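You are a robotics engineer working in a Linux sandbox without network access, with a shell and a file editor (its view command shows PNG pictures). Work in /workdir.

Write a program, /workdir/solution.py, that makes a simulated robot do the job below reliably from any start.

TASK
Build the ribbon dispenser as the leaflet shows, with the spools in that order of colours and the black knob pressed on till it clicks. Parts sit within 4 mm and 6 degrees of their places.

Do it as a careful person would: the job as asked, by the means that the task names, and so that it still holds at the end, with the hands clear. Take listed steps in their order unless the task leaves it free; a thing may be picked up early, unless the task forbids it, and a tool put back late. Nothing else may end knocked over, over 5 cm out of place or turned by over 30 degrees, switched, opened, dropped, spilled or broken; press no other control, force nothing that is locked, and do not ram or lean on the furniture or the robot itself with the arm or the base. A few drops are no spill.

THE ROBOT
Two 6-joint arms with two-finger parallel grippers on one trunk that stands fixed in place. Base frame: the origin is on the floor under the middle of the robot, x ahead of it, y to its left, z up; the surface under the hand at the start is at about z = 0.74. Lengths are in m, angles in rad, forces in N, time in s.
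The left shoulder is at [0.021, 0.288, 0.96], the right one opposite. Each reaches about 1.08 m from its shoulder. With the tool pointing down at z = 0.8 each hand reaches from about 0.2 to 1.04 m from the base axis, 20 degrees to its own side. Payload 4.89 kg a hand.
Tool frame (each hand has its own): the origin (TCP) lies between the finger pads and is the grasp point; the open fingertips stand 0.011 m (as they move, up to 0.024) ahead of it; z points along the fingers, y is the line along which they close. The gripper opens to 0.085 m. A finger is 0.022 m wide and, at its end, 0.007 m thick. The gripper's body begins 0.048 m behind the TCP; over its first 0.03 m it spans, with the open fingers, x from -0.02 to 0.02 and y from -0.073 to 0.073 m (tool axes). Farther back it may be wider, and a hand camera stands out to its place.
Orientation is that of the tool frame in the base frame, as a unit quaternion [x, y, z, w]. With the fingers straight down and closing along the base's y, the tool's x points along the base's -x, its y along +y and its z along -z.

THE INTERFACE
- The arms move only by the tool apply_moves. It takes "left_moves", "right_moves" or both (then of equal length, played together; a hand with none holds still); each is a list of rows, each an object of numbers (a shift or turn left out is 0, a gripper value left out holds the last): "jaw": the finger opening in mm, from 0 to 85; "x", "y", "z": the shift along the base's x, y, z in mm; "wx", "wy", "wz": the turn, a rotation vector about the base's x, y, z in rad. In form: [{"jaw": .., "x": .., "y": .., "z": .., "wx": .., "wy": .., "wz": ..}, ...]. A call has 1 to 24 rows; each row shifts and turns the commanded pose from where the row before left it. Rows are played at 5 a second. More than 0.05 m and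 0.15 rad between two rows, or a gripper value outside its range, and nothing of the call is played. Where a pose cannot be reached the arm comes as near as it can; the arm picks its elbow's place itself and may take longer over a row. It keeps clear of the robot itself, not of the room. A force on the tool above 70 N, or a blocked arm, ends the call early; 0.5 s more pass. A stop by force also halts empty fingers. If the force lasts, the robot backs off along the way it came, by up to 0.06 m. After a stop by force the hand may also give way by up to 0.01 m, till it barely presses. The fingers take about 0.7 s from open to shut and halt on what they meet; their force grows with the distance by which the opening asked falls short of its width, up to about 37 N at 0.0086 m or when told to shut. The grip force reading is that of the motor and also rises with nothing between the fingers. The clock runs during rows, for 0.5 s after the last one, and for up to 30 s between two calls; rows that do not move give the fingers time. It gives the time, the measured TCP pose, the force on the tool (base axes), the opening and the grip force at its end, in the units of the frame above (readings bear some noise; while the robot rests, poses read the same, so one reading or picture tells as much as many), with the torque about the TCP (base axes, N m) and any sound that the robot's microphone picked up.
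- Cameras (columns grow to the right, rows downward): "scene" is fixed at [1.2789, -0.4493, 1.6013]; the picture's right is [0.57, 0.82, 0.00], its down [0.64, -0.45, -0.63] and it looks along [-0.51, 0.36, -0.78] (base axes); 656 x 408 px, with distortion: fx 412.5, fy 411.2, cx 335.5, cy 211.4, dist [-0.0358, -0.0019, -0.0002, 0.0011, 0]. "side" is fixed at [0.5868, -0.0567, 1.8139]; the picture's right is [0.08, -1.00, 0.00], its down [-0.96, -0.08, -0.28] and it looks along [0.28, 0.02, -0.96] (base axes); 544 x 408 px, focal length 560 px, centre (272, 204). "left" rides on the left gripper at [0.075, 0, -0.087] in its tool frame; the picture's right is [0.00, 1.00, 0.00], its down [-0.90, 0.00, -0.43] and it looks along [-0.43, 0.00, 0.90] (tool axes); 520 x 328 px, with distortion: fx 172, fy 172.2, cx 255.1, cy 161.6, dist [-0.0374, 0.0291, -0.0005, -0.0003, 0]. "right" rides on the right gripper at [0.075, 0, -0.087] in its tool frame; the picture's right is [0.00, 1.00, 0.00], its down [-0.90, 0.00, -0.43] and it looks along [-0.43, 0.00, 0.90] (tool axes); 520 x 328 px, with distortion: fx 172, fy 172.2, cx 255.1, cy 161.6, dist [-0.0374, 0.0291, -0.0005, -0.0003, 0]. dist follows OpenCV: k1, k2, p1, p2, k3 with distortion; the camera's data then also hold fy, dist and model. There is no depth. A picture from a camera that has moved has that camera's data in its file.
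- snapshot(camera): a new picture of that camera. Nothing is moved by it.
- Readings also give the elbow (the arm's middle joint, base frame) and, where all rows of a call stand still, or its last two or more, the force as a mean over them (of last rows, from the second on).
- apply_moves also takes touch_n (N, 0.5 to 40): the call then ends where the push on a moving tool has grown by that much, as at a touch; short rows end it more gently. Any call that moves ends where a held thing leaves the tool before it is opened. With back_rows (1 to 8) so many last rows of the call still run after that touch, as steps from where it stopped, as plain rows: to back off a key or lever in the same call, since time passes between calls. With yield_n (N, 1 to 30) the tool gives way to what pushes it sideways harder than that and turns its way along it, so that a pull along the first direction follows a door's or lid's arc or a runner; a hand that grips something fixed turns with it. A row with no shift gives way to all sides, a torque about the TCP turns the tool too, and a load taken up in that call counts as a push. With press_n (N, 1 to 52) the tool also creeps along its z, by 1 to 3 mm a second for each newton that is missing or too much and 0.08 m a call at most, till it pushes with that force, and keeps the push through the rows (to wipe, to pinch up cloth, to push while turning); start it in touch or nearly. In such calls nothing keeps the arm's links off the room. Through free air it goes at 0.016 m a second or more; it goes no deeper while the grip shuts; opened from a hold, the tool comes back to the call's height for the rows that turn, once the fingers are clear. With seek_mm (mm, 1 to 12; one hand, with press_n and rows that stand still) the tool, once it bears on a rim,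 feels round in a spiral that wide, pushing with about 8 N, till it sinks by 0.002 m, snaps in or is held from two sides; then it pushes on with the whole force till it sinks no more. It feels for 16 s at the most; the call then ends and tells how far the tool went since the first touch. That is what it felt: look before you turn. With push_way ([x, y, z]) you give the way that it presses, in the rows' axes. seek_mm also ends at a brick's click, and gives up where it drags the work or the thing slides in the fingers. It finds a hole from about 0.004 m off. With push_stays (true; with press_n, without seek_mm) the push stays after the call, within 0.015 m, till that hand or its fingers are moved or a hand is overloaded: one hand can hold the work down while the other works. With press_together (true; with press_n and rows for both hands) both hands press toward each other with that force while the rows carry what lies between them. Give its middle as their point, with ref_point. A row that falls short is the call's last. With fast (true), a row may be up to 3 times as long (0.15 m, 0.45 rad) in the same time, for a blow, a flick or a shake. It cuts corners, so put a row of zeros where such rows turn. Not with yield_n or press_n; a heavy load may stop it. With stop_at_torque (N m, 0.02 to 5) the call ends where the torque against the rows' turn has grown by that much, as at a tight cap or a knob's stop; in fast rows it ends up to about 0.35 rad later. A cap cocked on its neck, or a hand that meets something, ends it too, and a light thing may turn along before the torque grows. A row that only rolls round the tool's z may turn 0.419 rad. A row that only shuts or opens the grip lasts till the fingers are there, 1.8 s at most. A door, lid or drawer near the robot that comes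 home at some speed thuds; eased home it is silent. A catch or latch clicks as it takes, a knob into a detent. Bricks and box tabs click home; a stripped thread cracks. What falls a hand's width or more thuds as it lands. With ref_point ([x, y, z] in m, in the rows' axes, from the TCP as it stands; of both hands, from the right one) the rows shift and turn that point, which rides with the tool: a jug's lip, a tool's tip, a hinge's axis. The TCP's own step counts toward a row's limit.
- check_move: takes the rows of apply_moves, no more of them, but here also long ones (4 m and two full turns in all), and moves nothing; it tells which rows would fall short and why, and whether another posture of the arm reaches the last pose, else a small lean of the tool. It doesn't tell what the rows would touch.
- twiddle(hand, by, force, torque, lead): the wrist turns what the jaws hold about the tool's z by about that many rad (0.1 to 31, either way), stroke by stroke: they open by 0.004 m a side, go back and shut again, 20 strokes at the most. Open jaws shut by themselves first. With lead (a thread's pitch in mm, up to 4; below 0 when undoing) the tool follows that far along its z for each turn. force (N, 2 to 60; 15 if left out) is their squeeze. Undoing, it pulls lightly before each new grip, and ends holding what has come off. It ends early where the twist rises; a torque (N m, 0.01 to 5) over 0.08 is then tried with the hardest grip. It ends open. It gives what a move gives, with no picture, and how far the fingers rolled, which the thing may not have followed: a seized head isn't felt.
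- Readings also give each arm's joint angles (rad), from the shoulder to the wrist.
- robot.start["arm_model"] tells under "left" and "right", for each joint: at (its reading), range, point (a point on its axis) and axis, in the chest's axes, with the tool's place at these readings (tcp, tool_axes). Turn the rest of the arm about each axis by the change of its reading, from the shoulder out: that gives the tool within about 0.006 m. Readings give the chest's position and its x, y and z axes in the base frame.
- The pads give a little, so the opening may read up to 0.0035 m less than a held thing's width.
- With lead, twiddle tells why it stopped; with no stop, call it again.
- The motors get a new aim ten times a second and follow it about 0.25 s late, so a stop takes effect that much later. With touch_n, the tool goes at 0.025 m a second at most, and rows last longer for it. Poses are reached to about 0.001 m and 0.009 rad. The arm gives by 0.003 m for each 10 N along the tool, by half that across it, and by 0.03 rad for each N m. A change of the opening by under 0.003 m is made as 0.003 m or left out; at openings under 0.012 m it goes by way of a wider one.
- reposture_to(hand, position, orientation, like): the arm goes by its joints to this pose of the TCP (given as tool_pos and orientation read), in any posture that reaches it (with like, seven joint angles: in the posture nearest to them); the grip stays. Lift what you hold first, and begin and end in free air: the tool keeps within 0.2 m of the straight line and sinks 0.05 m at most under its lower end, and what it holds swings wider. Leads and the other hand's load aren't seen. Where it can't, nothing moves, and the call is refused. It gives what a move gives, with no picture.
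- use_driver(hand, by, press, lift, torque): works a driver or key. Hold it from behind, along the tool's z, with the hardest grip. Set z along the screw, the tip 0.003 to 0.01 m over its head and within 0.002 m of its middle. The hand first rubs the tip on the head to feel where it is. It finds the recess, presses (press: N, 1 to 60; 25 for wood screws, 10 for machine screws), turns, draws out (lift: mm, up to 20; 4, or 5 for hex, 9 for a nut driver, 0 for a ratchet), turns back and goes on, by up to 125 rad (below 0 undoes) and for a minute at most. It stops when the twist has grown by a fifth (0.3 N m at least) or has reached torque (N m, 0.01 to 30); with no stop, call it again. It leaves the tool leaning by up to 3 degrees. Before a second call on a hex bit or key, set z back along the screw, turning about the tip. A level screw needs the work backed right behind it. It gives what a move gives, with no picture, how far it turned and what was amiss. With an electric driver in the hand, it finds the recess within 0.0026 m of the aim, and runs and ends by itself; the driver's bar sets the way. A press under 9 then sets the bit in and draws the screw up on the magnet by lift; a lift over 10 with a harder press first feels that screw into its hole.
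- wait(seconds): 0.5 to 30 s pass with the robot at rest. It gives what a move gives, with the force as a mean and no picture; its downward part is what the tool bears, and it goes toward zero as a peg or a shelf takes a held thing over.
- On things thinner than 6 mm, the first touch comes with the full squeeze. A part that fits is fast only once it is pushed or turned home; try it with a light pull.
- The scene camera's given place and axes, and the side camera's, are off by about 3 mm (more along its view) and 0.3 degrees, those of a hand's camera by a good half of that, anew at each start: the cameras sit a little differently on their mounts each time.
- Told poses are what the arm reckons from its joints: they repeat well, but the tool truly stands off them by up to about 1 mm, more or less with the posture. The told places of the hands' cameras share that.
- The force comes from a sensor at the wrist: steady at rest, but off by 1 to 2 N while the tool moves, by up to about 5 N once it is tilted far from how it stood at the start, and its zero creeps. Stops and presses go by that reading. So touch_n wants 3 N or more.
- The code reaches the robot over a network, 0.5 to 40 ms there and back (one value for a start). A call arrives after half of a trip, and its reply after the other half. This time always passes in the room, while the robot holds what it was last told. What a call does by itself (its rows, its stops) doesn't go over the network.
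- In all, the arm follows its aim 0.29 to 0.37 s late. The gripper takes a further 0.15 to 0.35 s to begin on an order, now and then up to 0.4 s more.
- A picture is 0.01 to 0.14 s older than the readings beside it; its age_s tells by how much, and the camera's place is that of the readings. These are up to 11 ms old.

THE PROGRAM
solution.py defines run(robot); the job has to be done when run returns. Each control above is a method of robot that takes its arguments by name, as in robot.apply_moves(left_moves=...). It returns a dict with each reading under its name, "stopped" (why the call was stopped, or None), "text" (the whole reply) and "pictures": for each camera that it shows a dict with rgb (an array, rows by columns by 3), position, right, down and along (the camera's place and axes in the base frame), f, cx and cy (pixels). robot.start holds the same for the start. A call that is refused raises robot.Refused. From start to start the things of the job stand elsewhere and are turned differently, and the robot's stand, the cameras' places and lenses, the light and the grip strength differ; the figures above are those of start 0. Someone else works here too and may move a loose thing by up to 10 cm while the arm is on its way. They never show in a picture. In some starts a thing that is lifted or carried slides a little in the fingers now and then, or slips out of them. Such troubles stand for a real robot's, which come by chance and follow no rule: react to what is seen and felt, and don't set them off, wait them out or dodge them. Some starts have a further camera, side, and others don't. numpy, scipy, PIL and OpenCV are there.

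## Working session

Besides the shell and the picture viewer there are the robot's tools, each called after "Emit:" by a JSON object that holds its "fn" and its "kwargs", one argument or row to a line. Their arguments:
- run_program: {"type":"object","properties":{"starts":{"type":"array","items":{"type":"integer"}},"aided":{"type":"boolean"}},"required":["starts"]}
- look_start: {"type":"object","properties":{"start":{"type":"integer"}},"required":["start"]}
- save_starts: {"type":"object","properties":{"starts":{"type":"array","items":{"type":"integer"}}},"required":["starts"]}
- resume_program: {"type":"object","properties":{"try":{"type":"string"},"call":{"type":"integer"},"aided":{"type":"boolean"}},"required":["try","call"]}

Start 0 reads:
t: 0.0
left_tool_pos: [0.5432, 0.1394, 1.0597]
left_orientation: [0.0, 1.0, 0.0, 0.0]
left_contact_force: [0.0, 0.0, 0.0]
left_ft_torque: [0.0, 0.0, 0.0]
left_grip_width: 0.0851
left_finger_force: 0.1
left_joint angles: [0.284, 0.138, 0.0, 1.637, 1.775, 1.571, 0.284]
left_elbow: [0.1138, 0.397, 1.3809]
right_tool_pos: [0.656, -0.3309, 1.0617]
right_orientation: [0.001, 1.0, -0.001, 0.0]
right_contact_force: [0.0, 0.0, 0.0]
right_ft_torque: [0.0, 0.0, 0.0]
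right_grip_width: 0.0851
right_finger_force: 0.1
right_joint angles: [-0.075, 0.241, 0.0, 1.506, 1.749, 1.573, -0.072]
right_elbow: [0.1618, -0.4209, 1.3731]
chest position: [0.0001, -0.0001, 0.9599]
chest axes: [[1.0, 0.0, 0.0], [0.0, 1.0, 0.0], [0.0, 0.0, 1.0]]
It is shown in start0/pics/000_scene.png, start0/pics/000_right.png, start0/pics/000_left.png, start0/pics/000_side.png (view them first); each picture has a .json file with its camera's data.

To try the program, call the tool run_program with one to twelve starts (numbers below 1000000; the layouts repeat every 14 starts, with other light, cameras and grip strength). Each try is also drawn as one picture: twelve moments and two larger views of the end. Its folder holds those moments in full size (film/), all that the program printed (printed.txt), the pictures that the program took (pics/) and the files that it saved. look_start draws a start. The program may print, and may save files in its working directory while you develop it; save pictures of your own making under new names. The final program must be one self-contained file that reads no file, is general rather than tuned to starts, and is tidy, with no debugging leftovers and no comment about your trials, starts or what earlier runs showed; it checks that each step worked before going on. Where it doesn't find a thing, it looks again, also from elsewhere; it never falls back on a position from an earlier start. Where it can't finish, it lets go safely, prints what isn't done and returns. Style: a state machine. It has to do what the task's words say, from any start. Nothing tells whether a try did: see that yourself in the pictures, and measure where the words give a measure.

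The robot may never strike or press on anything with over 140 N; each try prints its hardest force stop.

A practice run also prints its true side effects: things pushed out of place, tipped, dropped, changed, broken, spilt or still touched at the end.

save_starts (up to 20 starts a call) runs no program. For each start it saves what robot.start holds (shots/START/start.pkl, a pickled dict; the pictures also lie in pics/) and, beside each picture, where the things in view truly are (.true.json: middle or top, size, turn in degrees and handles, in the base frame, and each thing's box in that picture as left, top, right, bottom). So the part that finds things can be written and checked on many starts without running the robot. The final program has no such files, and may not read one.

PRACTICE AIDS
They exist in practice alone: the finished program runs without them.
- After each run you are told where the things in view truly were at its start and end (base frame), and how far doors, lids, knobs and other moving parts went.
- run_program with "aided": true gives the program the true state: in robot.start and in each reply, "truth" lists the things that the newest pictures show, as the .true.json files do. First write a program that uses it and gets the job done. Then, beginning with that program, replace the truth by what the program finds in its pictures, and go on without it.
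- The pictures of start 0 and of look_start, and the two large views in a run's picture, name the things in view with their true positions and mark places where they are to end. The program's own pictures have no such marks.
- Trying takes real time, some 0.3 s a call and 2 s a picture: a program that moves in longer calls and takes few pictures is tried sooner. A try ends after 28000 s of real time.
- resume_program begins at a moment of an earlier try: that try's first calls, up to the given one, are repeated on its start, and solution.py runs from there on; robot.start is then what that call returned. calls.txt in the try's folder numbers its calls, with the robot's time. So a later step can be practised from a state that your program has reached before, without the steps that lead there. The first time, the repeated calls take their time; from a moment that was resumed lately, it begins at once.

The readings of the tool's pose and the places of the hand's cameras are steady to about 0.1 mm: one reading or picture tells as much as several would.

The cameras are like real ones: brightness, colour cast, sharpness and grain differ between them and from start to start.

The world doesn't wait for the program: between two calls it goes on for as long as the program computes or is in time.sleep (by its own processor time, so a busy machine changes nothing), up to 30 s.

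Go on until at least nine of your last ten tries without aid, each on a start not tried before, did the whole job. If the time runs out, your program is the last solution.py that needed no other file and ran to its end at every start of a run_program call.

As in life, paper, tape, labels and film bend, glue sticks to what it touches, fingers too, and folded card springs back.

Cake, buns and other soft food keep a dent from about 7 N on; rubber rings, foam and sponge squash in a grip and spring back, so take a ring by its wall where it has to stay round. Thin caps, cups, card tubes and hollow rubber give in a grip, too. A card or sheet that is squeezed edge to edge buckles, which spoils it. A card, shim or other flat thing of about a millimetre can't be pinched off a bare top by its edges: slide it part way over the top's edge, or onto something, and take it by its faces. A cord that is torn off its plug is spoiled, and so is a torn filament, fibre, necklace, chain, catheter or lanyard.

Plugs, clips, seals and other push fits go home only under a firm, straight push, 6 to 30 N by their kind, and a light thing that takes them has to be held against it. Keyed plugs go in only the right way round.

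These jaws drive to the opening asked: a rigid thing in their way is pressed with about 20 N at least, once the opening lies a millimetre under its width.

```bash
cd /workdir; ls -laR . | head -60; cat start0/pics/*.json
```

```text
.:
total 16
drwxr-xr-x  4 agent agent 4096 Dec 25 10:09 .
drwxr-xr-x 22 root  root  4096 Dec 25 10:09 ..
drwxr-xr-x  2 agent agent 4096 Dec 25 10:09 pics
drwxr-xr-x  3 agent agent 4096 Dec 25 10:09 start0

./pics:
total 8
drwxr-xr-x 2 agent agent 4096 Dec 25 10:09 .
drwxr-xr-x 4 agent agent 4096 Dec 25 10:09 ..

./start0:
total 12
drwxr-xr-x 3 agent agent 4096 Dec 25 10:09 .
drwxr-xr-x 4 agent agent 4096 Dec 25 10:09 ..
drwxr-xr-x 2 agent agent 4096 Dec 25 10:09 pics

./start0/pics:
total 1160
drwxr-xr-x 2 agent agent   4096 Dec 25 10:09 .
drwxr-xr-x 3 agent agent   4096 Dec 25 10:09 ..
-rw-r--r-- 1 agent agent    276 Jan  1  1970 000_left.json
-rw-r--r-- 1 agent agent 248234 Jan  1  1970 000_left.png
-rw-r--r-- 1 agent agent    277 Jan  1  1970 000_right.json
-rw-r--r-- 1 agent agent 218003 Jan  1  1970 000_right.png
-rw-r--r-- 1 agent agent    278 Jan  1  1970 000_scene.json
-rw-r--r-- 1 agent agent 379655 Jan  1  1970 000_scene.png
-rw-r--r-- 1 agent agent    199 Jan  1  1970 000_side.json
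-rw-r--r-- 1 agent agent 310259 Jan  1  1970 000_side.png
{"position": [0.4676, 0.1389, 1.146], "right": [-0.0018, 1.0, -0.0011], "down": [0.9026, 0.0021, 0.4304], "along": [0.4304, -0.0003, -0.9026], "f": 172.0, "cx": 255.1, "cy": 161.6, "fy": 172.2, "dist": [-0.0374, 0.0291, -0.0005, -0.0003, 0], "model": "radial", "age_s": 0.114}{"position": [0.5809, -0.3304, 1.1491], "right": [0.0008, 1.0, -0.0019], "down": [0.9026, 0.0001, 0.4306], "along": [0.4306, -0.0021, -0.9026], "f": 172.0, "cx": 255.1, "cy": 161.6, "fy": 172.2, "dist": [-0.0374, 0.0291, -0.0005, -0.0003, 0], "model": "radial", "age_s": 0.106}{"position": [1.2789, -0.4493, 1.6013], "right": [0.5729, 0.8196, 0.0], "down": [0.6391, -0.4467, -0.6261], "along": [-0.5132, 0.3587, -0.7797], "f": 412.5, "cx": 335.5, "cy": 211.4, "fy": 411.2, "dist": [-0.0358, -0.0019, -0.0002, 0.0011, 0], "model": "radial", "age_s": 0.106}{"position": [0.5868, -0.0567, 1.8139], "right": [0.0826, -0.9966, 0.0], "down": [-0.9562, -0.0792, -0.2816], "along": [0.2807, 0.0233, -0.9595], "f": 560.5, "cx": 272.0, "cy": 204.0, "age_s": 0.113}
```

View /workdir/start0/pics/000_scene.png

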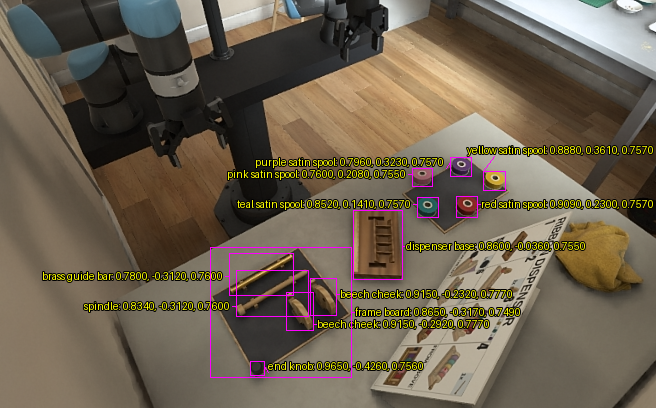

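View /workdir/start0/pics/000_side.png

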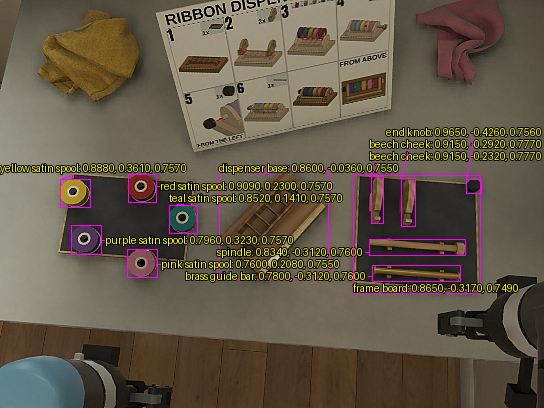

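View /workdir/start0/pics/000_left.png

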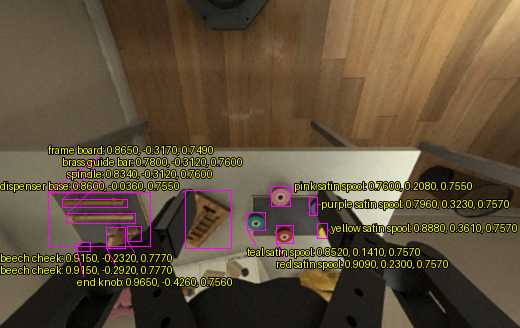

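View /workdir/start0/pics/000_right.png

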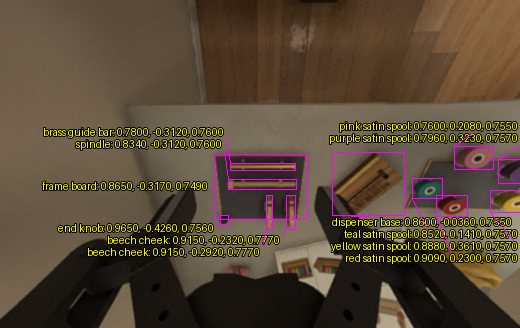

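Emit:
{"fn": "save_starts", "kwargs": {
  "starts": [0,1,2,3,4,5,6,7,8,9,10,11,12,13]
}}

```text
shots/0: start.pkl, pics/000_scene.true.json, pics/000_right.true.json, pics/000_left.true.json, pics/000_side.true.json
shots/1: start.pkl, pics/000_scene.true.json, pics/000_right.true.json, pics/000_left.true.json, pics/000_side.true.json
shots/2: start.pkl, pics/000_scene.true.json, pics/000_right.true.json, pics/000_left.true.json, pics/000_side.true.json
shots/3: start.pkl, pics/000_scene.true.json, pics/000_right.true.json, pics/000_left.true.json, pics/000_side.true.json
shots/4: start.pkl, pics/000_scene.true.json, pics/000_right.true.json, pics/000_left.true.json, pics/000_side.true.json
shots/5: start.pkl, pics/000_scene.true.json, pics/000_right.true.json, pics/000_left.true.json, pics/000_side.true.json
shots/6: start.pkl, pics/000_scene.true.json, pics/000_right.true.json, pics/000_left.true.json, pics/000_side.true.json
shots/7: start.pkl, pics/000_scene.true.json, pics/000_right.true.json, pics/000_left.true.json, pics/000_side.true.json
shots/8: start.pkl, pics/000_scene.true.json, pics/000_right.true.json, pics/000_left.true.json, pics/000_side.true.json
shots/9: start.pkl, pics/000_scene.true.json, pics/000_right.true.json, pics/000_left.true.json, pics/000_side.true.json
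shots/10: start.pkl, pics/000_scene.true.json, pics/000_right.true.json, pics/000_left.true.json, pics/000_side.true.json
shots/11: start.pkl, pics/000_scene.true.json, pics/000_right.true.json, pics/000_left.true.json, pics/000_side.true.json
shots/12: start.pkl, pics/000_scene.true.json, pics/000_right.true.json, pics/000_left.true.json, pics/000_side.true.json
shots/13: start.pkl, pics/000_scene.true.json, pics/000_right.true.json, pics/000_left.true.json, pics/000_side.true.json
```

```bash
cd /workdir; ls -R shots | head -40; nproc; free -g; python3 -c "import cv2, scipy, numpy; print(cv2.__version__, scipy.__version__, numpy.__version__)"; python3 --version; pip list 2>/dev/null
```

```text
shots:
0
1
10
11
12
13
2
3
4
5
6
7
8
9

shots/0:
pics
start.pkl

shots/0/pics:
000_left.json
000_left.png
000_left.true.json
000_right.json
000_right.png
000_right.true.json
000_scene.json
000_scene.png
000_scene.true.json
000_side.json
000_side.png
000_side.true.json

shots/1:
pics
start.pkl

shots/1/pics:
000_left.json
2
               total        used        free      shared  buff/cache   available
Mem:               3           0           3           0           0           3
Swap:              0           0           0
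4.12.0 1.16.1 2.3.5
Python 3.13.15
```

```bash
cd /workdir; mkdir -p v; python3 -c "
from PIL import Image
im=Image.open('shots/0/pics/000_side.png'); im.crop((140,0,410,160)).resize((1350,800),Image.LANCZOS).save('v/a.png')
im.crop((40,160,500,310)).resize((1840,600),Image.LANCZOS).save('v/b.png')
"
```

```text
(no output)
```

View /workdir/v/a.png

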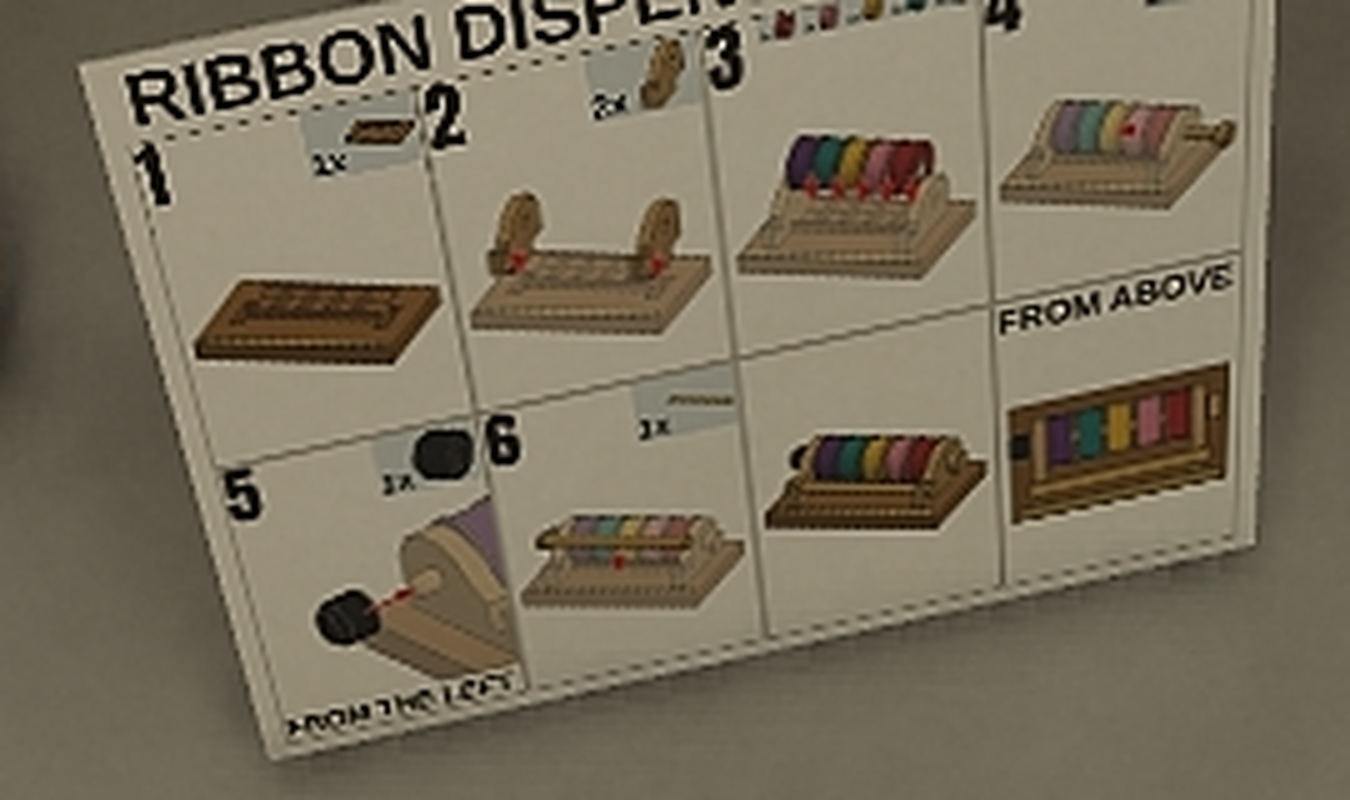

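View /workdir/v/b.png

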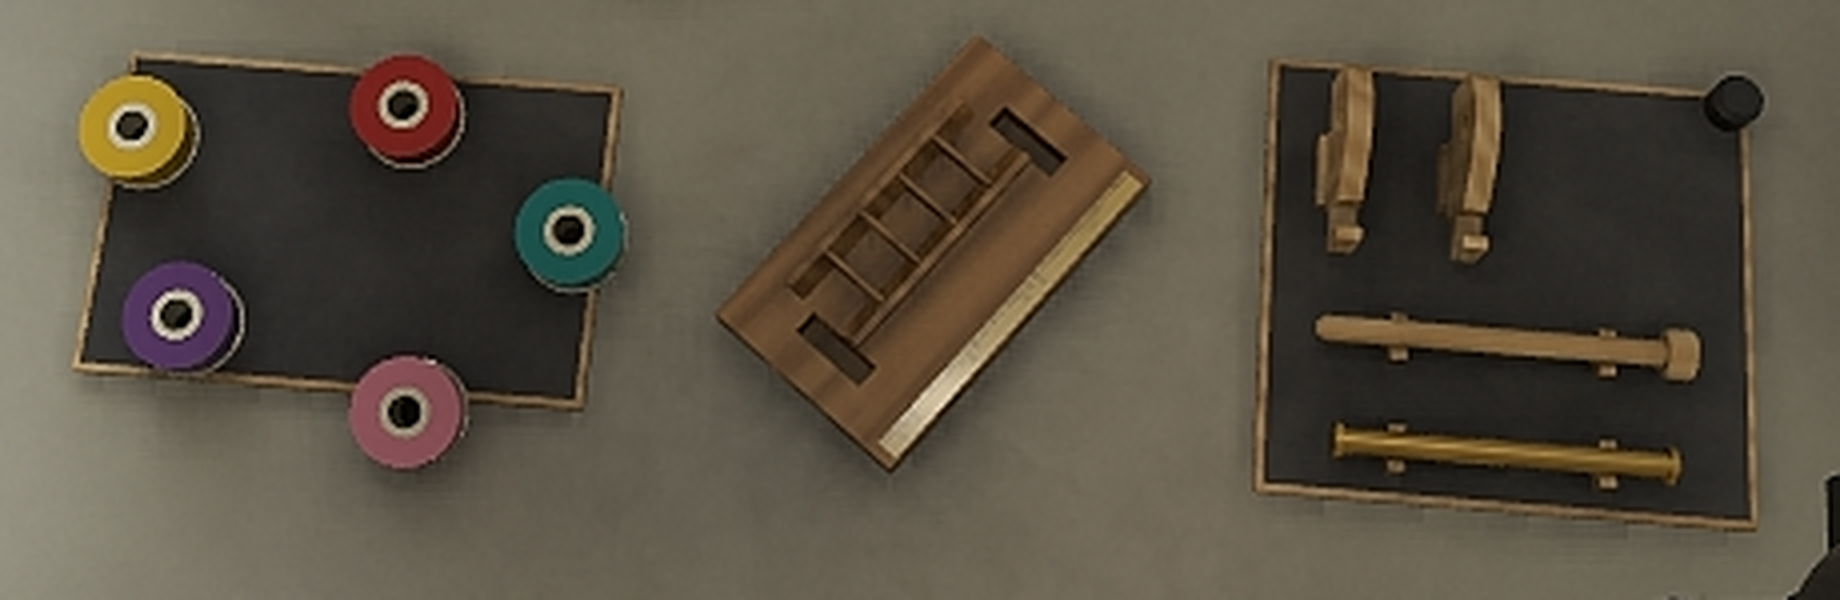

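```bash
cd /workdir; python3 -c "
from PIL import Image
import numpy as np
for name,cam in (('side','side'),('scene','scene')):
  for part,rng in enumerate(((0,1,2,3,4,5),(6,7,8,9,10,11),(12,13))):
    ims=[Image.open(f'shots/{i}/pics/000_{cam}.png') for i in rng]
    w,h=max(i.size[0] for i in ims),max(i.size[1] for i in ims)
    M=Image.new('RGB',(w*3,h*2))
    for k,i in enumerate(ims): M.paste(i,((k%3)*w,(k//3)*h))
    M.save(f'v/{name}{part}.png'); print([i.size for i in ims])
"
python3 - <<'E'
import json,pickle
for i in range(14):
    d=pickle.load(open(f'/workdir/shots/{i}/start.pkl','rb'))
    print('---',i,d['left_tool_pos'],d['right_tool_pos'],d['chest position'],[ (c,p['position'].tolist(),p['f']) for c,p in d['pictures'].items() if c in('scene','side')])
    th={}
    for c in ('scene','side','left','right'):
        for t in json.load(open(f'/workdir/shots/{i}/pics/000_{c}.true.json'))['things']:
            th[(t['name'],tuple(t['centre']))]=t
    for t in th.values(): print('  ',t['name'],t['centre'],t['size'],t['yaw'],t['tilt'],t['foot_top_z'])
E
```

```text
[(544, 408), (544, 408), (544, 408), (544, 408), (544, 408), (544, 408)]
[(544, 408), (544, 408), (544, 408), (544, 408), (544, 408), (544, 408)]
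[(544, 408), (544, 408)]
[(656, 408), (656, 408), (656, 408), (656, 408), (656, 408), (656, 408)]
[(656, 408), (656, 408), (656, 408), (656, 408), (656, 408), (656, 408)]
[(656, 408), (656, 408)]
--- 0 [0.5432, 0.1394, 1.0597] [0.656, -0.3309, 1.0617] [0.0001, -0.0001, 0.9599] [('scene', [1.2789, -0.4493, 1.6013], 412.5), ('side', [0.5868, -0.0567, 1.8139], 560.5)]
   dispenser base [0.86, -0.036, 0.755] [0.192, 0.114, 0.031] -37.0 0 [0.74, 0.771]
   purple satin spool [0.796, 0.323, 0.757] [0.052, 0.052, 0.022] -57.0 0 [0.746, 0.768]
   teal satin spool [0.852, 0.141, 0.757] [0.052, 0.052, 0.022] -79.0 0 [0.746, 0.768]
   yellow satin spool [0.888, 0.361, 0.757] [0.052, 0.052, 0.022] 167.0 0 [0.746, 0.768]
   pink satin spool [0.76, 0.208, 0.755] [0.052, 0.052, 0.022] 63.0 10 [0.738, 0.773]
   red satin spool [0.909, 0.23, 0.757] [0.052, 0.052, 0.022] -5.0 0 [0.746, 0.768]
   beech cheek [0.915, -0.232, 0.777] [0.012, 0.086, 0.062] -90.0 0 [0.746, 0.808]
   beech cheek [0.915, -0.292, 0.777] [0.012, 0.086, 0.062] -90.0 0 [0.746, 0.808]
   spindle [0.834, -0.312, 0.76] [0.024, 0.024, 0.18] 0.0 90 [0.746, 0.774]
   brass guide bar [0.78, -0.312, 0.76] [0.018, 0.018, 0.162] 180.0 90 [0.749, 0.77]
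   end knob [0.965, -0.426, 0.756] [0.025, 0.025, 0.02] 131.0 0 [0.746, 0.766]
   frame board [0.865, -0.317, 0.749] [0.24, 0.22, 0.018] -90.0 0 [0.74, 0.758]
--- 1 [0.6042, 0.2849, 1.0211] [0.6002, -0.304, 1.0422] [0.0, 0.0, 0.9601] [('scene', [1.3291, 0.3679, 1.5771], 445.6), ('side', [0.4533, -0.2004, 2.1128], 560.5)]
   dispenser base [0.85, -0.004, 0.755] [0.192, 0.114, 0.031] -123.0 0 [0.74, 0.771]
   purple satin spool [0.759, 0.358, 0.757] [0.052, 0.052, 0.022] -90.0 0 [0.746, 0.768]
   teal satin spool [0.788, 0.177, 0.755] [0.052, 0.052, 0.022] -164.0 9 [0.739, 0.771]
   yellow satin spool [0.88, 0.397, 0.757] [0.052, 0.052, 0.022] -86.0 0 [0.746, 0.768]
   pink satin spool [0.758, 0.274, 0.757] [0.052, 0.052, 0.022] -90.0 0 [0.746, 0.768]
   red satin spool [0.889, 0.254, 0.756] [0.052, 0.052, 0.022] 125.0 12 [0.738, 0.774]
   beech cheek [0.849, -0.172, 0.777] [0.012, 0.086, 0.062] -88.0 0 [0.746, 0.808]
   beech cheek [0.85, -0.232, 0.777] [0.012, 0.086, 0.062] -88.0 0 [0.746, 0.808]
   spindle [0.77, -0.255, 0.76] [0.024, 0.024, 0.18] 2.0 90 [0.746, 0.774]
   brass guide bar [0.716, -0.256, 0.76] [0.018, 0.018, 0.162] -178.0 90 [0.749, 0.77]
   end knob [0.981, -0.303, 0.75] [0.025, 0.025, 0.02] -173.0 0 [0.74, 0.76]
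   spool board [0.801, 0.315, 0.743] [0.25, 0.165, 0.006] -90.0 0 [0.74, 0.746]
   frame board [0.801, -0.259, 0.749] [0.24, 0.22, 0.018] -88.0 0 [0.74, 0.758]
--- 2 [0.6058, 0.1836, 0.9866] [0.5197, -0.3389, 1.0268] [-0.0001, -0.0001, 0.9599] [('scene', [1.1924, 0.4398, 1.5631], 402.4), ('side', [0.5746, -0.2409, 1.7538], 465.4)]
   dispenser base [0.803, -0.048, 0.755] [0.192, 0.114, 0.031] -87.0 0 [0.74, 0.771]
   purple satin spool [0.775, 0.291, 0.757] [0.052, 0.052, 0.022] -80.0 0 [0.746, 0.768]
   teal satin spool [0.787, 0.099, 0.754] [0.052, 0.052, 0.022] -75.0 7 [0.74, 0.768]
   yellow satin spool [0.788, 0.364, 0.757] [0.052, 0.052, 0.022] 16.0 0 [0.746, 0.768]
   pink satin spool [0.87, 0.104, 0.751] [0.052, 0.052, 0.022] 121.0 0 [0.74, 0.762]
   red satin spool [0.918, 0.257, 0.755] [0.052, 0.052, 0.022] 153.0 10 [0.738, 0.773]
   beech cheek [0.857, -0.232, 0.777] [0.012, 0.086, 0.062] -90.0 0 [0.746, 0.808]
   beech cheek [0.857, -0.292, 0.777] [0.012, 0.086, 0.062] -90.0 0 [0.746, 0.808]
   spindle [0.776, -0.312, 0.76] [0.024, 0.024, 0.18] 0.0 90 [0.746, 0.774]
   brass guide bar [0.722, -0.312, 0.76] [0.018, 0.018, 0.162] -180.0 90 [0.749, 0.77]
   end knob [0.661, -0.294, 0.75] [0.025, 0.025, 0.02] 62.0 0 [0.74, 0.76]
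   spool board [0.824, 0.257, 0.743] [0.25, 0.165, 0.006] -80.0 0 [0.74, 0.746]
   frame board [0.807, -0.317, 0.749] [0.24, 0.22, 0.018] -90.0 0 [0.74, 0.758]
--- 3 [0.6145, 0.1236, 1.0098] [0.6224, -0.4798, 1.0144] [0.0002, 0.0, 0.9601] [('scene', [0.644, 0.6209, 1.5066], 444.0), ('side', [0.5402, -0.0233, 1.8183], 531.9)]
   dispenser base [0.837, -0.081, 0.755] [0.192, 0.114, 0.031] 156.0 0 [0.74, 0.771]
   purple satin spool [0.76, 0.245, 0.757] [0.052, 0.052, 0.022] -90.0 0 [0.746, 0.768]
   teal satin spool [0.822, 0.061, 0.755] [0.052, 0.052, 0.022] 13.0 8 [0.739, 0.77]
   yellow satin spool [0.844, 0.287, 0.757] [0.052, 0.052, 0.022] -90.0 0 [0.746, 0.768]
   pink satin spool [0.711, 0.101, 0.756] [0.052, 0.052, 0.022] 125.0 11 [0.738, 0.773]
   red satin spool [0.844, 0.203, 0.757] [0.052, 0.052, 0.022] -90.0 0 [0.746, 0.768]
   beech cheek [0.823, -0.288, 0.777] [0.012, 0.086, 0.062] -80.0 0 [0.746, 0.808]
   beech cheek [0.834, -0.347, 0.777] [0.012, 0.086, 0.062] -80.0 0 [0.746, 0.808]
   spindle [0.757, -0.381, 0.76] [0.024, 0.024, 0.18] 10.0 90 [0.746, 0.774]
   brass guide bar [0.704, -0.39, 0.76] [0.018, 0.018, 0.162] -170.0 90 [0.749, 0.77]
   end knob [0.984, -0.451, 0.75] [0.025, 0.025, 0.02] -69.0 0 [0.74, 0.76]
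   frame board [0.789, -0.38, 0.749] [0.24, 0.22, 0.018] -80.0 0 [0.74, 0.758]
   spool board [0.802, 0.203, 0.743] [0.25, 0.165, 0.006] -90.0 0 [0.74, 0.746]
--- 4 [0.6215, 0.1335, 0.9846] [0.6397, -0.3782, 0.9924] [0.0001, -0.0001, 0.96] [('scene', [1.1776, 0.3405, 1.6258], 407.3), ('side', [0.5618, 0.1659, 1.7855], 521.4)]
   dispenser base [0.824, -0.044, 0.755] [0.192, 0.114, 0.031] 18.0 0 [0.74, 0.771]
   purple satin spool [0.773, 0.291, 0.757] [0.052, 0.052, 0.022] -93.0 0 [0.746, 0.768]
   teal satin spool [0.845, 0.148, 0.757] [0.052, 0.052, 0.022] 97.0 0 [0.746, 0.768]
   yellow satin spool [0.828, 0.36, 0.757] [0.052, 0.052, 0.022] 15.0 0 [0.746, 0.768]
   pink satin spool [0.723, 0.177, 0.757] [0.052, 0.052, 0.022] -179.0 13 [0.739, 0.774]
   red satin spool [0.919, 0.265, 0.754] [0.052, 0.052, 0.022] -60.0 7 [0.739, 0.77]
   beech cheek [0.844, -0.237, 0.777] [0.012, 0.086, 0.062] -100.0 0 [0.746, 0.808]
   beech cheek [0.834, -0.296, 0.777] [0.012, 0.086, 0.062] -100.0 0 [0.746, 0.808]
   spindle [0.751, -0.302, 0.76] [0.024, 0.024, 0.18] -10.0 90 [0.746, 0.774]
   brass guide bar [0.697, -0.292, 0.76] [0.018, 0.018, 0.162] 170.0 90 [0.749, 0.77]
   end knob [0.866, -0.352, 0.756] [0.025, 0.025, 0.02] -134.0 0 [0.746, 0.766]
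   frame board [0.78, -0.312, 0.749] [0.24, 0.22, 0.018] -100.0 0 [0.74, 0.758]
   spool board [0.812, 0.247, 0.743] [0.25, 0.165, 0.006] -93.0 0 [0.74, 0.746]
--- 5 [0.5366, 0.1623, 1.084] [0.6935, -0.3739, 1.0331] [0.0001, 0.0001, 0.9601] [('scene', [0.5255, 0.4969, 1.634], 448.5), ('side', [0.5566, -0.0887, 1.7753], 474.2)]
   dispenser base [0.838, 0.03, 0.755] [0.192, 0.114, 0.031] -107.0 0 [0.74, 0.771]
   purple satin spool [0.804, 0.399, 0.757] [0.052, 0.052, 0.022] -67.0 0 [0.746, 0.768]
   teal satin spool [0.894, 0.219, 0.757] [0.052, 0.052, 0.022] -90.0 0 [0.746, 0.768]
   yellow satin spool [0.901, 0.379, 0.757] [0.052, 0.052, 0.022] 8.0 0 [0.746, 0.768]
   pink satin spool [0.777, 0.187, 0.757] [0.052, 0.052, 0.022] 3.0 0 [0.746, 0.768]
   red satin spool [0.983, 0.296, 0.751] [0.052, 0.052, 0.022] -11.0 0 [0.74, 0.762]
   beech cheek [0.884, -0.177, 0.777] [0.012, 0.086, 0.062] -91.0 0 [0.746, 0.808]
   beech cheek [0.883, -0.237, 0.777] [0.012, 0.086, 0.062] -91.0 0 [0.746, 0.808]
   spindle [0.802, -0.255, 0.76] [0.024, 0.024, 0.18] -1.0 90 [0.746, 0.774]
   brass guide bar [0.748, -0.254, 0.76] [0.018, 0.018, 0.162] 179.0 90 [0.749, 0.77]
   end knob [1.025, -0.294, 0.75] [0.025, 0.025, 0.02] -156.0 0 [0.74, 0.76]
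   frame board [0.833, -0.261, 0.749] [0.24, 0.22, 0.018] -91.0 0 [0.74, 0.758]
--- 6 [0.5407, 0.1477, 1.057] [0.5998, -0.3103, 1.0785] [-0.0001, -0.0002, 0.9599] [('scene', [0.4149, 0.6372, 1.4408], 501.7), ('side', [0.5331, 0.1413, 1.7661], 507.5)]
   dispenser base [0.887, -0.028, 0.755] [0.192, 0.114, 0.031] -30.0 0 [0.74, 0.771]
   purple satin spool [0.815, 0.358, 0.757] [0.052, 0.052, 0.022] -118.0 0 [0.746, 0.768]
   teal satin spool [0.896, 0.151, 0.754] [0.052, 0.052, 0.022] -92.0 8 [0.74, 0.769]
   yellow satin spool [0.899, 0.379, 0.757] [0.052, 0.052, 0.022] -87.0 0 [0.746, 0.768]
   pink satin spool [0.8, 0.145, 0.754] [0.052, 0.052, 0.022] 27.0 8 [0.739, 0.77]
   red satin spool [0.952, 0.299, 0.755] [0.052, 0.052, 0.022] 167.0 11 [0.739, 0.772]
   beech cheek [0.913, -0.189, 0.777] [0.012, 0.086, 0.062] -87.0 0 [0.746, 0.808]
   beech cheek [0.916, -0.249, 0.777] [0.012, 0.086, 0.062] -87.0 0 [0.746, 0.808]
   spindle [0.836, -0.273, 0.76] [0.024, 0.024, 0.18] 3.0 90 [0.746, 0.774]
   brass guide bar [0.782, -0.275, 0.76] [0.018, 0.018, 0.162] -177.0 90 [0.749, 0.77]
   end knob [0.72, -0.26, 0.75] [0.025, 0.025, 0.02] 65.0 0 [0.74, 0.76]
   frame board [0.867, -0.276, 0.749] [0.24, 0.22, 0.018] -87.0 0 [0.74, 0.758]
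--- 7 [0.5415, 0.1446, 1.0523] [0.5567, -0.3043, 1.0081] [-0.0, -0.0, 0.9599] [('scene', [0.6086, -0.4695, 1.627], 417.2), ('side', [0.5006, 0.1968, 1.7332], 560.5)]
   dispenser base [0.86, -0.017, 0.755] [0.192, 0.114, 0.031] -180.0 0 [0.74, 0.771]
   purple satin spool [0.798, 0.339, 0.757] [0.052, 0.052, 0.022] -127.0 0 [0.746, 0.768]
   teal satin spool [0.911, 0.21, 0.757] [0.052, 0.052, 0.022] 75.0 0 [0.746, 0.768]
   yellow satin spool [0.877, 0.367, 0.757] [0.052, 0.052, 0.022] -102.0 0 [0.746, 0.768]
   pink satin spool [0.78, 0.225, 0.757] [0.052, 0.052, 0.022] -163.0 0 [0.746, 0.768]
   red satin spool [0.985, 0.272, 0.751] [0.052, 0.052, 0.022] 178.0 0 [0.74, 0.762]
   beech cheek [0.907, -0.182, 0.777] [0.012, 0.086, 0.062] -90.0 0 [0.746, 0.808]
   beech cheek [0.907, -0.242, 0.777] [0.012, 0.086, 0.062] -90.0 0 [0.746, 0.808]
   spindle [0.826, -0.262, 0.76] [0.024, 0.024, 0.18] 0.0 90 [0.746, 0.774]
   brass guide bar [0.772, -0.262, 0.76] [0.018, 0.018, 0.162] -180.0 90 [0.749, 0.77]
   end knob [0.977, -0.322, 0.753] [0.025, 0.025, 0.02] -160.0 20 [0.738, 0.768]
   frame board [0.857, -0.267, 0.749] [0.24, 0.22, 0.018] -90.0 0 [0.74, 0.758]
--- 8 [0.5169, 0.2169, 1.0918] [0.606, -0.2676, 1.0398] [0.0, -0.0002, 0.96] [('scene', [0.2759, 1.0704, 2.1218], 541.1), ('side', [0.5388, 0.1105, 1.8006], 540.8)]
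   dispenser base [0.79, 0.012, 0.755] [0.192, 0.114, 0.031] -41.0 0 [0.74, 0.771]
   purple satin spool [0.76, 0.345, 0.757] [0.052, 0.052, 0.022] -90.0 0 [0.746, 0.768]
   teal satin spool [0.85, 0.168, 0.755] [0.052, 0.052, 0.022] -139.0 10 [0.738, 0.773]
   yellow satin spool [0.775, 0.417, 0.757] [0.052, 0.052, 0.022] 10.0 0 [0.746, 0.768]
   pink satin spool [0.759, 0.237, 0.757] [0.052, 0.052, 0.022] -157.0 0 [0.746, 0.768]
   red satin spool [0.873, 0.282, 0.757] [0.052, 0.052, 0.022] -86.0 0 [0.746, 0.768]
   beech cheek [0.85, -0.178, 0.777] [0.012, 0.086, 0.062] -91.0 0 [0.746, 0.808]
   beech cheek [0.849, -0.238, 0.777] [0.012, 0.086, 0.062] -91.0 0 [0.746, 0.808]
   spindle [0.768, -0.257, 0.76] [0.024, 0.024, 0.18] -1.0 90 [0.746, 0.774]
   brass guide bar [0.714, -0.256, 0.76] [0.018, 0.018, 0.162] 179.0 90 [0.749, 0.77]
   end knob [0.893, -0.358, 0.756] [0.025, 0.025, 0.02] 138.0 0 [0.746, 0.766]
   frame board [0.799, -0.262, 0.749] [0.24, 0.22, 0.018] -91.0 0 [0.74, 0.758]
--- 9 [0.4084, 0.5766, 0.9844] [0.6046, -0.3136, 0.9904] [-0.0001, 0.0002, 0.9599] [('scene', [0.3841, 0.9158, 1.4496], 541.1), ('side', [0.5584, -0.0709, 1.9378], 560.5)]
   dispenser base [0.905, -0.067, 0.755] [0.192, 0.114, 0.031] -25.0 0 [0.74, 0.771]
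   purple satin spool [0.825, 0.303, 0.757] [0.052, 0.052, 0.022] 30.0 0 [0.746, 0.768]
   teal satin spool [0.818, 0.207, 0.757] [0.052, 0.052, 0.022] 45.0 0 [0.746, 0.768]
   yellow satin spool [0.93, 0.368, 0.757] [0.052, 0.052, 0.022] 149.0 0 [0.746, 0.768]
   pink satin spool [0.768, 0.08, 0.751] [0.052, 0.052, 0.022] -169.0 0 [0.74, 0.762]
   red satin spool [0.954, 0.267, 0.754] [0.052, 0.052, 0.022] -176.0 8 [0.74, 0.769]
   beech cheek [0.904, -0.234, 0.777] [0.012, 0.086, 0.062] -94.0 0 [0.746, 0.808]
   beech cheek [0.899, -0.294, 0.777] [0.012, 0.086, 0.062] -94.0 0 [0.746, 0.808]
   spindle [0.817, -0.308, 0.76] [0.024, 0.024, 0.18] -4.0 90 [0.746, 0.774]
   brass guide bar [0.763, -0.304, 0.76] [0.018, 0.018, 0.162] 176.0 90 [0.749, 0.77]
   end knob [1.042, -0.305, 0.75] [0.025, 0.025, 0.02] -82.0 0 [0.74, 0.76]
   frame board [0.848, -0.315, 0.749] [0.24, 0.22, 0.018] -94.0 0 [0.74, 0.758]
--- 10 [0.5373, 0.1601, 1.0314] [0.6625, -0.4299, 1.0492] [0.0002, -0.0001, 0.9599] [('scene', [0.4022, 0.669, 1.8318], 541.1), ('side', [0.3851, -0.2565, 2.0669], 560.5)]
   dispenser base [0.861, -0.093, 0.755] [0.192, 0.114, 0.031] -124.0 0 [0.74, 0.771]
   purple satin spool [0.82, 0.303, 0.757] [0.052, 0.052, 0.022] 175.0 0 [0.746, 0.768]
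   teal satin spool [0.895, 0.066, 0.756] [0.052, 0.052, 0.022] 8.0 13 [0.739, 0.773]
   yellow satin spool [0.898, 0.279, 0.757] [0.052, 0.052, 0.022] -90.0 0 [0.746, 0.768]
   pink satin spool [0.766, 0.086, 0.756] [0.052, 0.052, 0.022] -81.0 12 [0.739, 0.773]
   red satin spool [0.903, 0.179, 0.757] [0.052, 0.052, 0.022] 24.0 0 [0.746, 0.768]
   beech cheek [0.907, -0.282, 0.777] [0.012, 0.086, 0.062] -90.0 0 [0.746, 0.808]
   beech cheek [0.907, -0.342, 0.777] [0.012, 0.086, 0.062] -90.0 0 [0.746, 0.808]
   spindle [0.826, -0.362, 0.76] [0.024, 0.024, 0.18] 0.0 90 [0.746, 0.774]
   brass guide bar [0.772, -0.362, 0.76] [0.018, 0.018, 0.162] -180.0 90 [0.749, 0.77]
   end knob [0.933, -0.411, 0.756] [0.025, 0.025, 0.02] -51.0 0 [0.746, 0.766]
   frame board [0.857, -0.367, 0.749] [0.24, 0.22, 0.018] -90.0 0 [0.74, 0.758]
   spool board [0.856, 0.195, 0.743] [0.25, 0.165, 0.006] -90.0 0 [0.74, 0.746]
--- 11 [0.5432, 0.1394, 1.0658] [0.667, -0.4062, 1.0717] [-0.0, -0.0001, 0.9601] [('scene', [0.5165, 0.9925, 1.5729], 541.1), ('side', [0.7036, -0.0133, 1.8079], 560.5)]
   dispenser base [0.859, -0.024, 0.755] [0.192, 0.114, 0.031] 40.0 0 [0.74, 0.771]
   purple satin spool [0.831, 0.299, 0.757] [0.052, 0.052, 0.022] -92.0 0 [0.746, 0.768]
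   teal satin spool [0.911, 0.171, 0.757] [0.052, 0.052, 0.022] -92.0 0 [0.746, 0.768]
   yellow satin spool [0.917, 0.338, 0.757] [0.052, 0.052, 0.022] -92.0 0 [0.746, 0.768]
   pink satin spool [0.829, 0.215, 0.757] [0.052, 0.052, 0.022] -92.0 0 [0.746, 0.768]
   red satin spool [0.945, 0.258, 0.757] [0.052, 0.052, 0.022] 37.0 0 [0.746, 0.768]
   beech cheek [0.907, -0.232, 0.777] [0.012, 0.086, 0.062] -90.0 0 [0.746, 0.808]
   beech cheek [0.907, -0.292, 0.777] [0.012, 0.086, 0.062] -90.0 0 [0.746, 0.808]
   spindle [0.826, -0.312, 0.76] [0.024, 0.024, 0.18] 0.0 90 [0.746, 0.774]
   brass guide bar [0.772, -0.312, 0.76] [0.018, 0.018, 0.162] -180.0 90 [0.749, 0.77]
   end knob [0.709, -0.275, 0.75] [0.025, 0.025, 0.02] -95.0 0 [0.74, 0.76]
   frame board [0.857, -0.317, 0.749] [0.24, 0.22, 0.018] -90.0 0 [0.74, 0.758]
--- 12 [0.5332, 0.1736, 1.0351] [0.619, -0.3372, 1.0329] [0.0001, -0.0001, 0.9601] [('scene', [0.5548, 0.5721, 1.6084], 445.3), ('side', [0.4294, -0.0198, 1.7455], 556.5)]
   dispenser base [0.837, -0.008, 0.755] [0.192, 0.114, 0.031] -75.0 0 [0.74, 0.771]
   purple satin spool [0.752, 0.353, 0.757] [0.052, 0.052, 0.022] -92.0 0 [0.746, 0.768]
   teal satin spool [0.785, 0.18, 0.756] [0.052, 0.052, 0.022] 50.0 13 [0.738, 0.775]
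   yellow satin spool [0.854, 0.409, 0.757] [0.052, 0.052, 0.022] -85.0 0 [0.746, 0.768]
   pink satin spool [0.749, 0.269, 0.757] [0.052, 0.052, 0.022] -92.0 0 [0.746, 0.768]
   red satin spool [0.887, 0.307, 0.755] [0.052, 0.052, 0.022] -169.0 10 [0.739, 0.771]
   beech cheek [0.857, -0.182, 0.777] [0.012, 0.086, 0.062] -90.0 0 [0.746, 0.808]
   beech cheek [0.857, -0.242, 0.777] [0.012, 0.086, 0.062] -90.0 0 [0.746, 0.808]
   spindle [0.776, -0.262, 0.76] [0.024, 0.024, 0.18] 0.0 90 [0.746, 0.774]
   brass guide bar [0.722, -0.262, 0.76] [0.018, 0.018, 0.162] -180.0 90 [0.749, 0.77]
   end knob [0.833, -0.326, 0.756] [0.025, 0.025, 0.02] 68.0 0 [0.746, 0.766]
   frame board [0.807, -0.267, 0.749] [0.24, 0.22, 0.018] -90.0 0 [0.74, 0.758]
   spool board [0.792, 0.31, 0.743] [0.25, 0.165, 0.006] -92.0 0 [0.74, 0.746]
--- 13 [0.4354, 0.5453, 1.0939] [0.5899, -0.327, 0.9995] [-0.0001, 0.0, 0.9601] [('scene', [1.3573, 1.0772, 1.6659], 541.1), ('side', [0.4423, 0.0634, 1.9567], 560.5)]
   dispenser base [0.767, -0.106, 0.755] [0.192, 0.114, 0.031] 178.0 0 [0.74, 0.771]
   purple satin spool [0.789, 0.292, 0.757] [0.052, 0.052, 0.022] 98.0 0 [0.746, 0.768]
   teal satin spool [0.865, 0.112, 0.757] [0.052, 0.052, 0.022] -21.0 0 [0.746, 0.768]
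   yellow satin spool [0.861, 0.283, 0.757] [0.052, 0.052, 0.022] -93.0 0 [0.746, 0.768]
   pink satin spool [0.738, 0.126, 0.757] [0.052, 0.052, 0.022] -96.0 0 [0.746, 0.768]
   red satin spool [0.84, 0.208, 0.757] [0.052, 0.052, 0.022] 153.0 0 [0.746, 0.768]
   beech cheek [0.841, -0.265, 0.777] [0.012, 0.086, 0.062] -86.0 0 [0.746, 0.808]
   beech cheek [0.846, -0.325, 0.777] [0.012, 0.086, 0.062] -86.0 0 [0.746, 0.808]
   spindle [0.766, -0.351, 0.76] [0.024, 0.024, 0.18] 4.0 90 [0.746, 0.774]
   brass guide bar [0.713, -0.355, 0.76] [0.018, 0.018, 0.162] -176.0 90 [0.749, 0.77]
   end knob [0.944, -0.47, 0.75] [0.025, 0.025, 0.02] 30.0 0 [0.74, 0.76]
   frame board [0.798, -0.353, 0.749] [0.24, 0.22, 0.018] -86.0 0 [0.74, 0.758]
```

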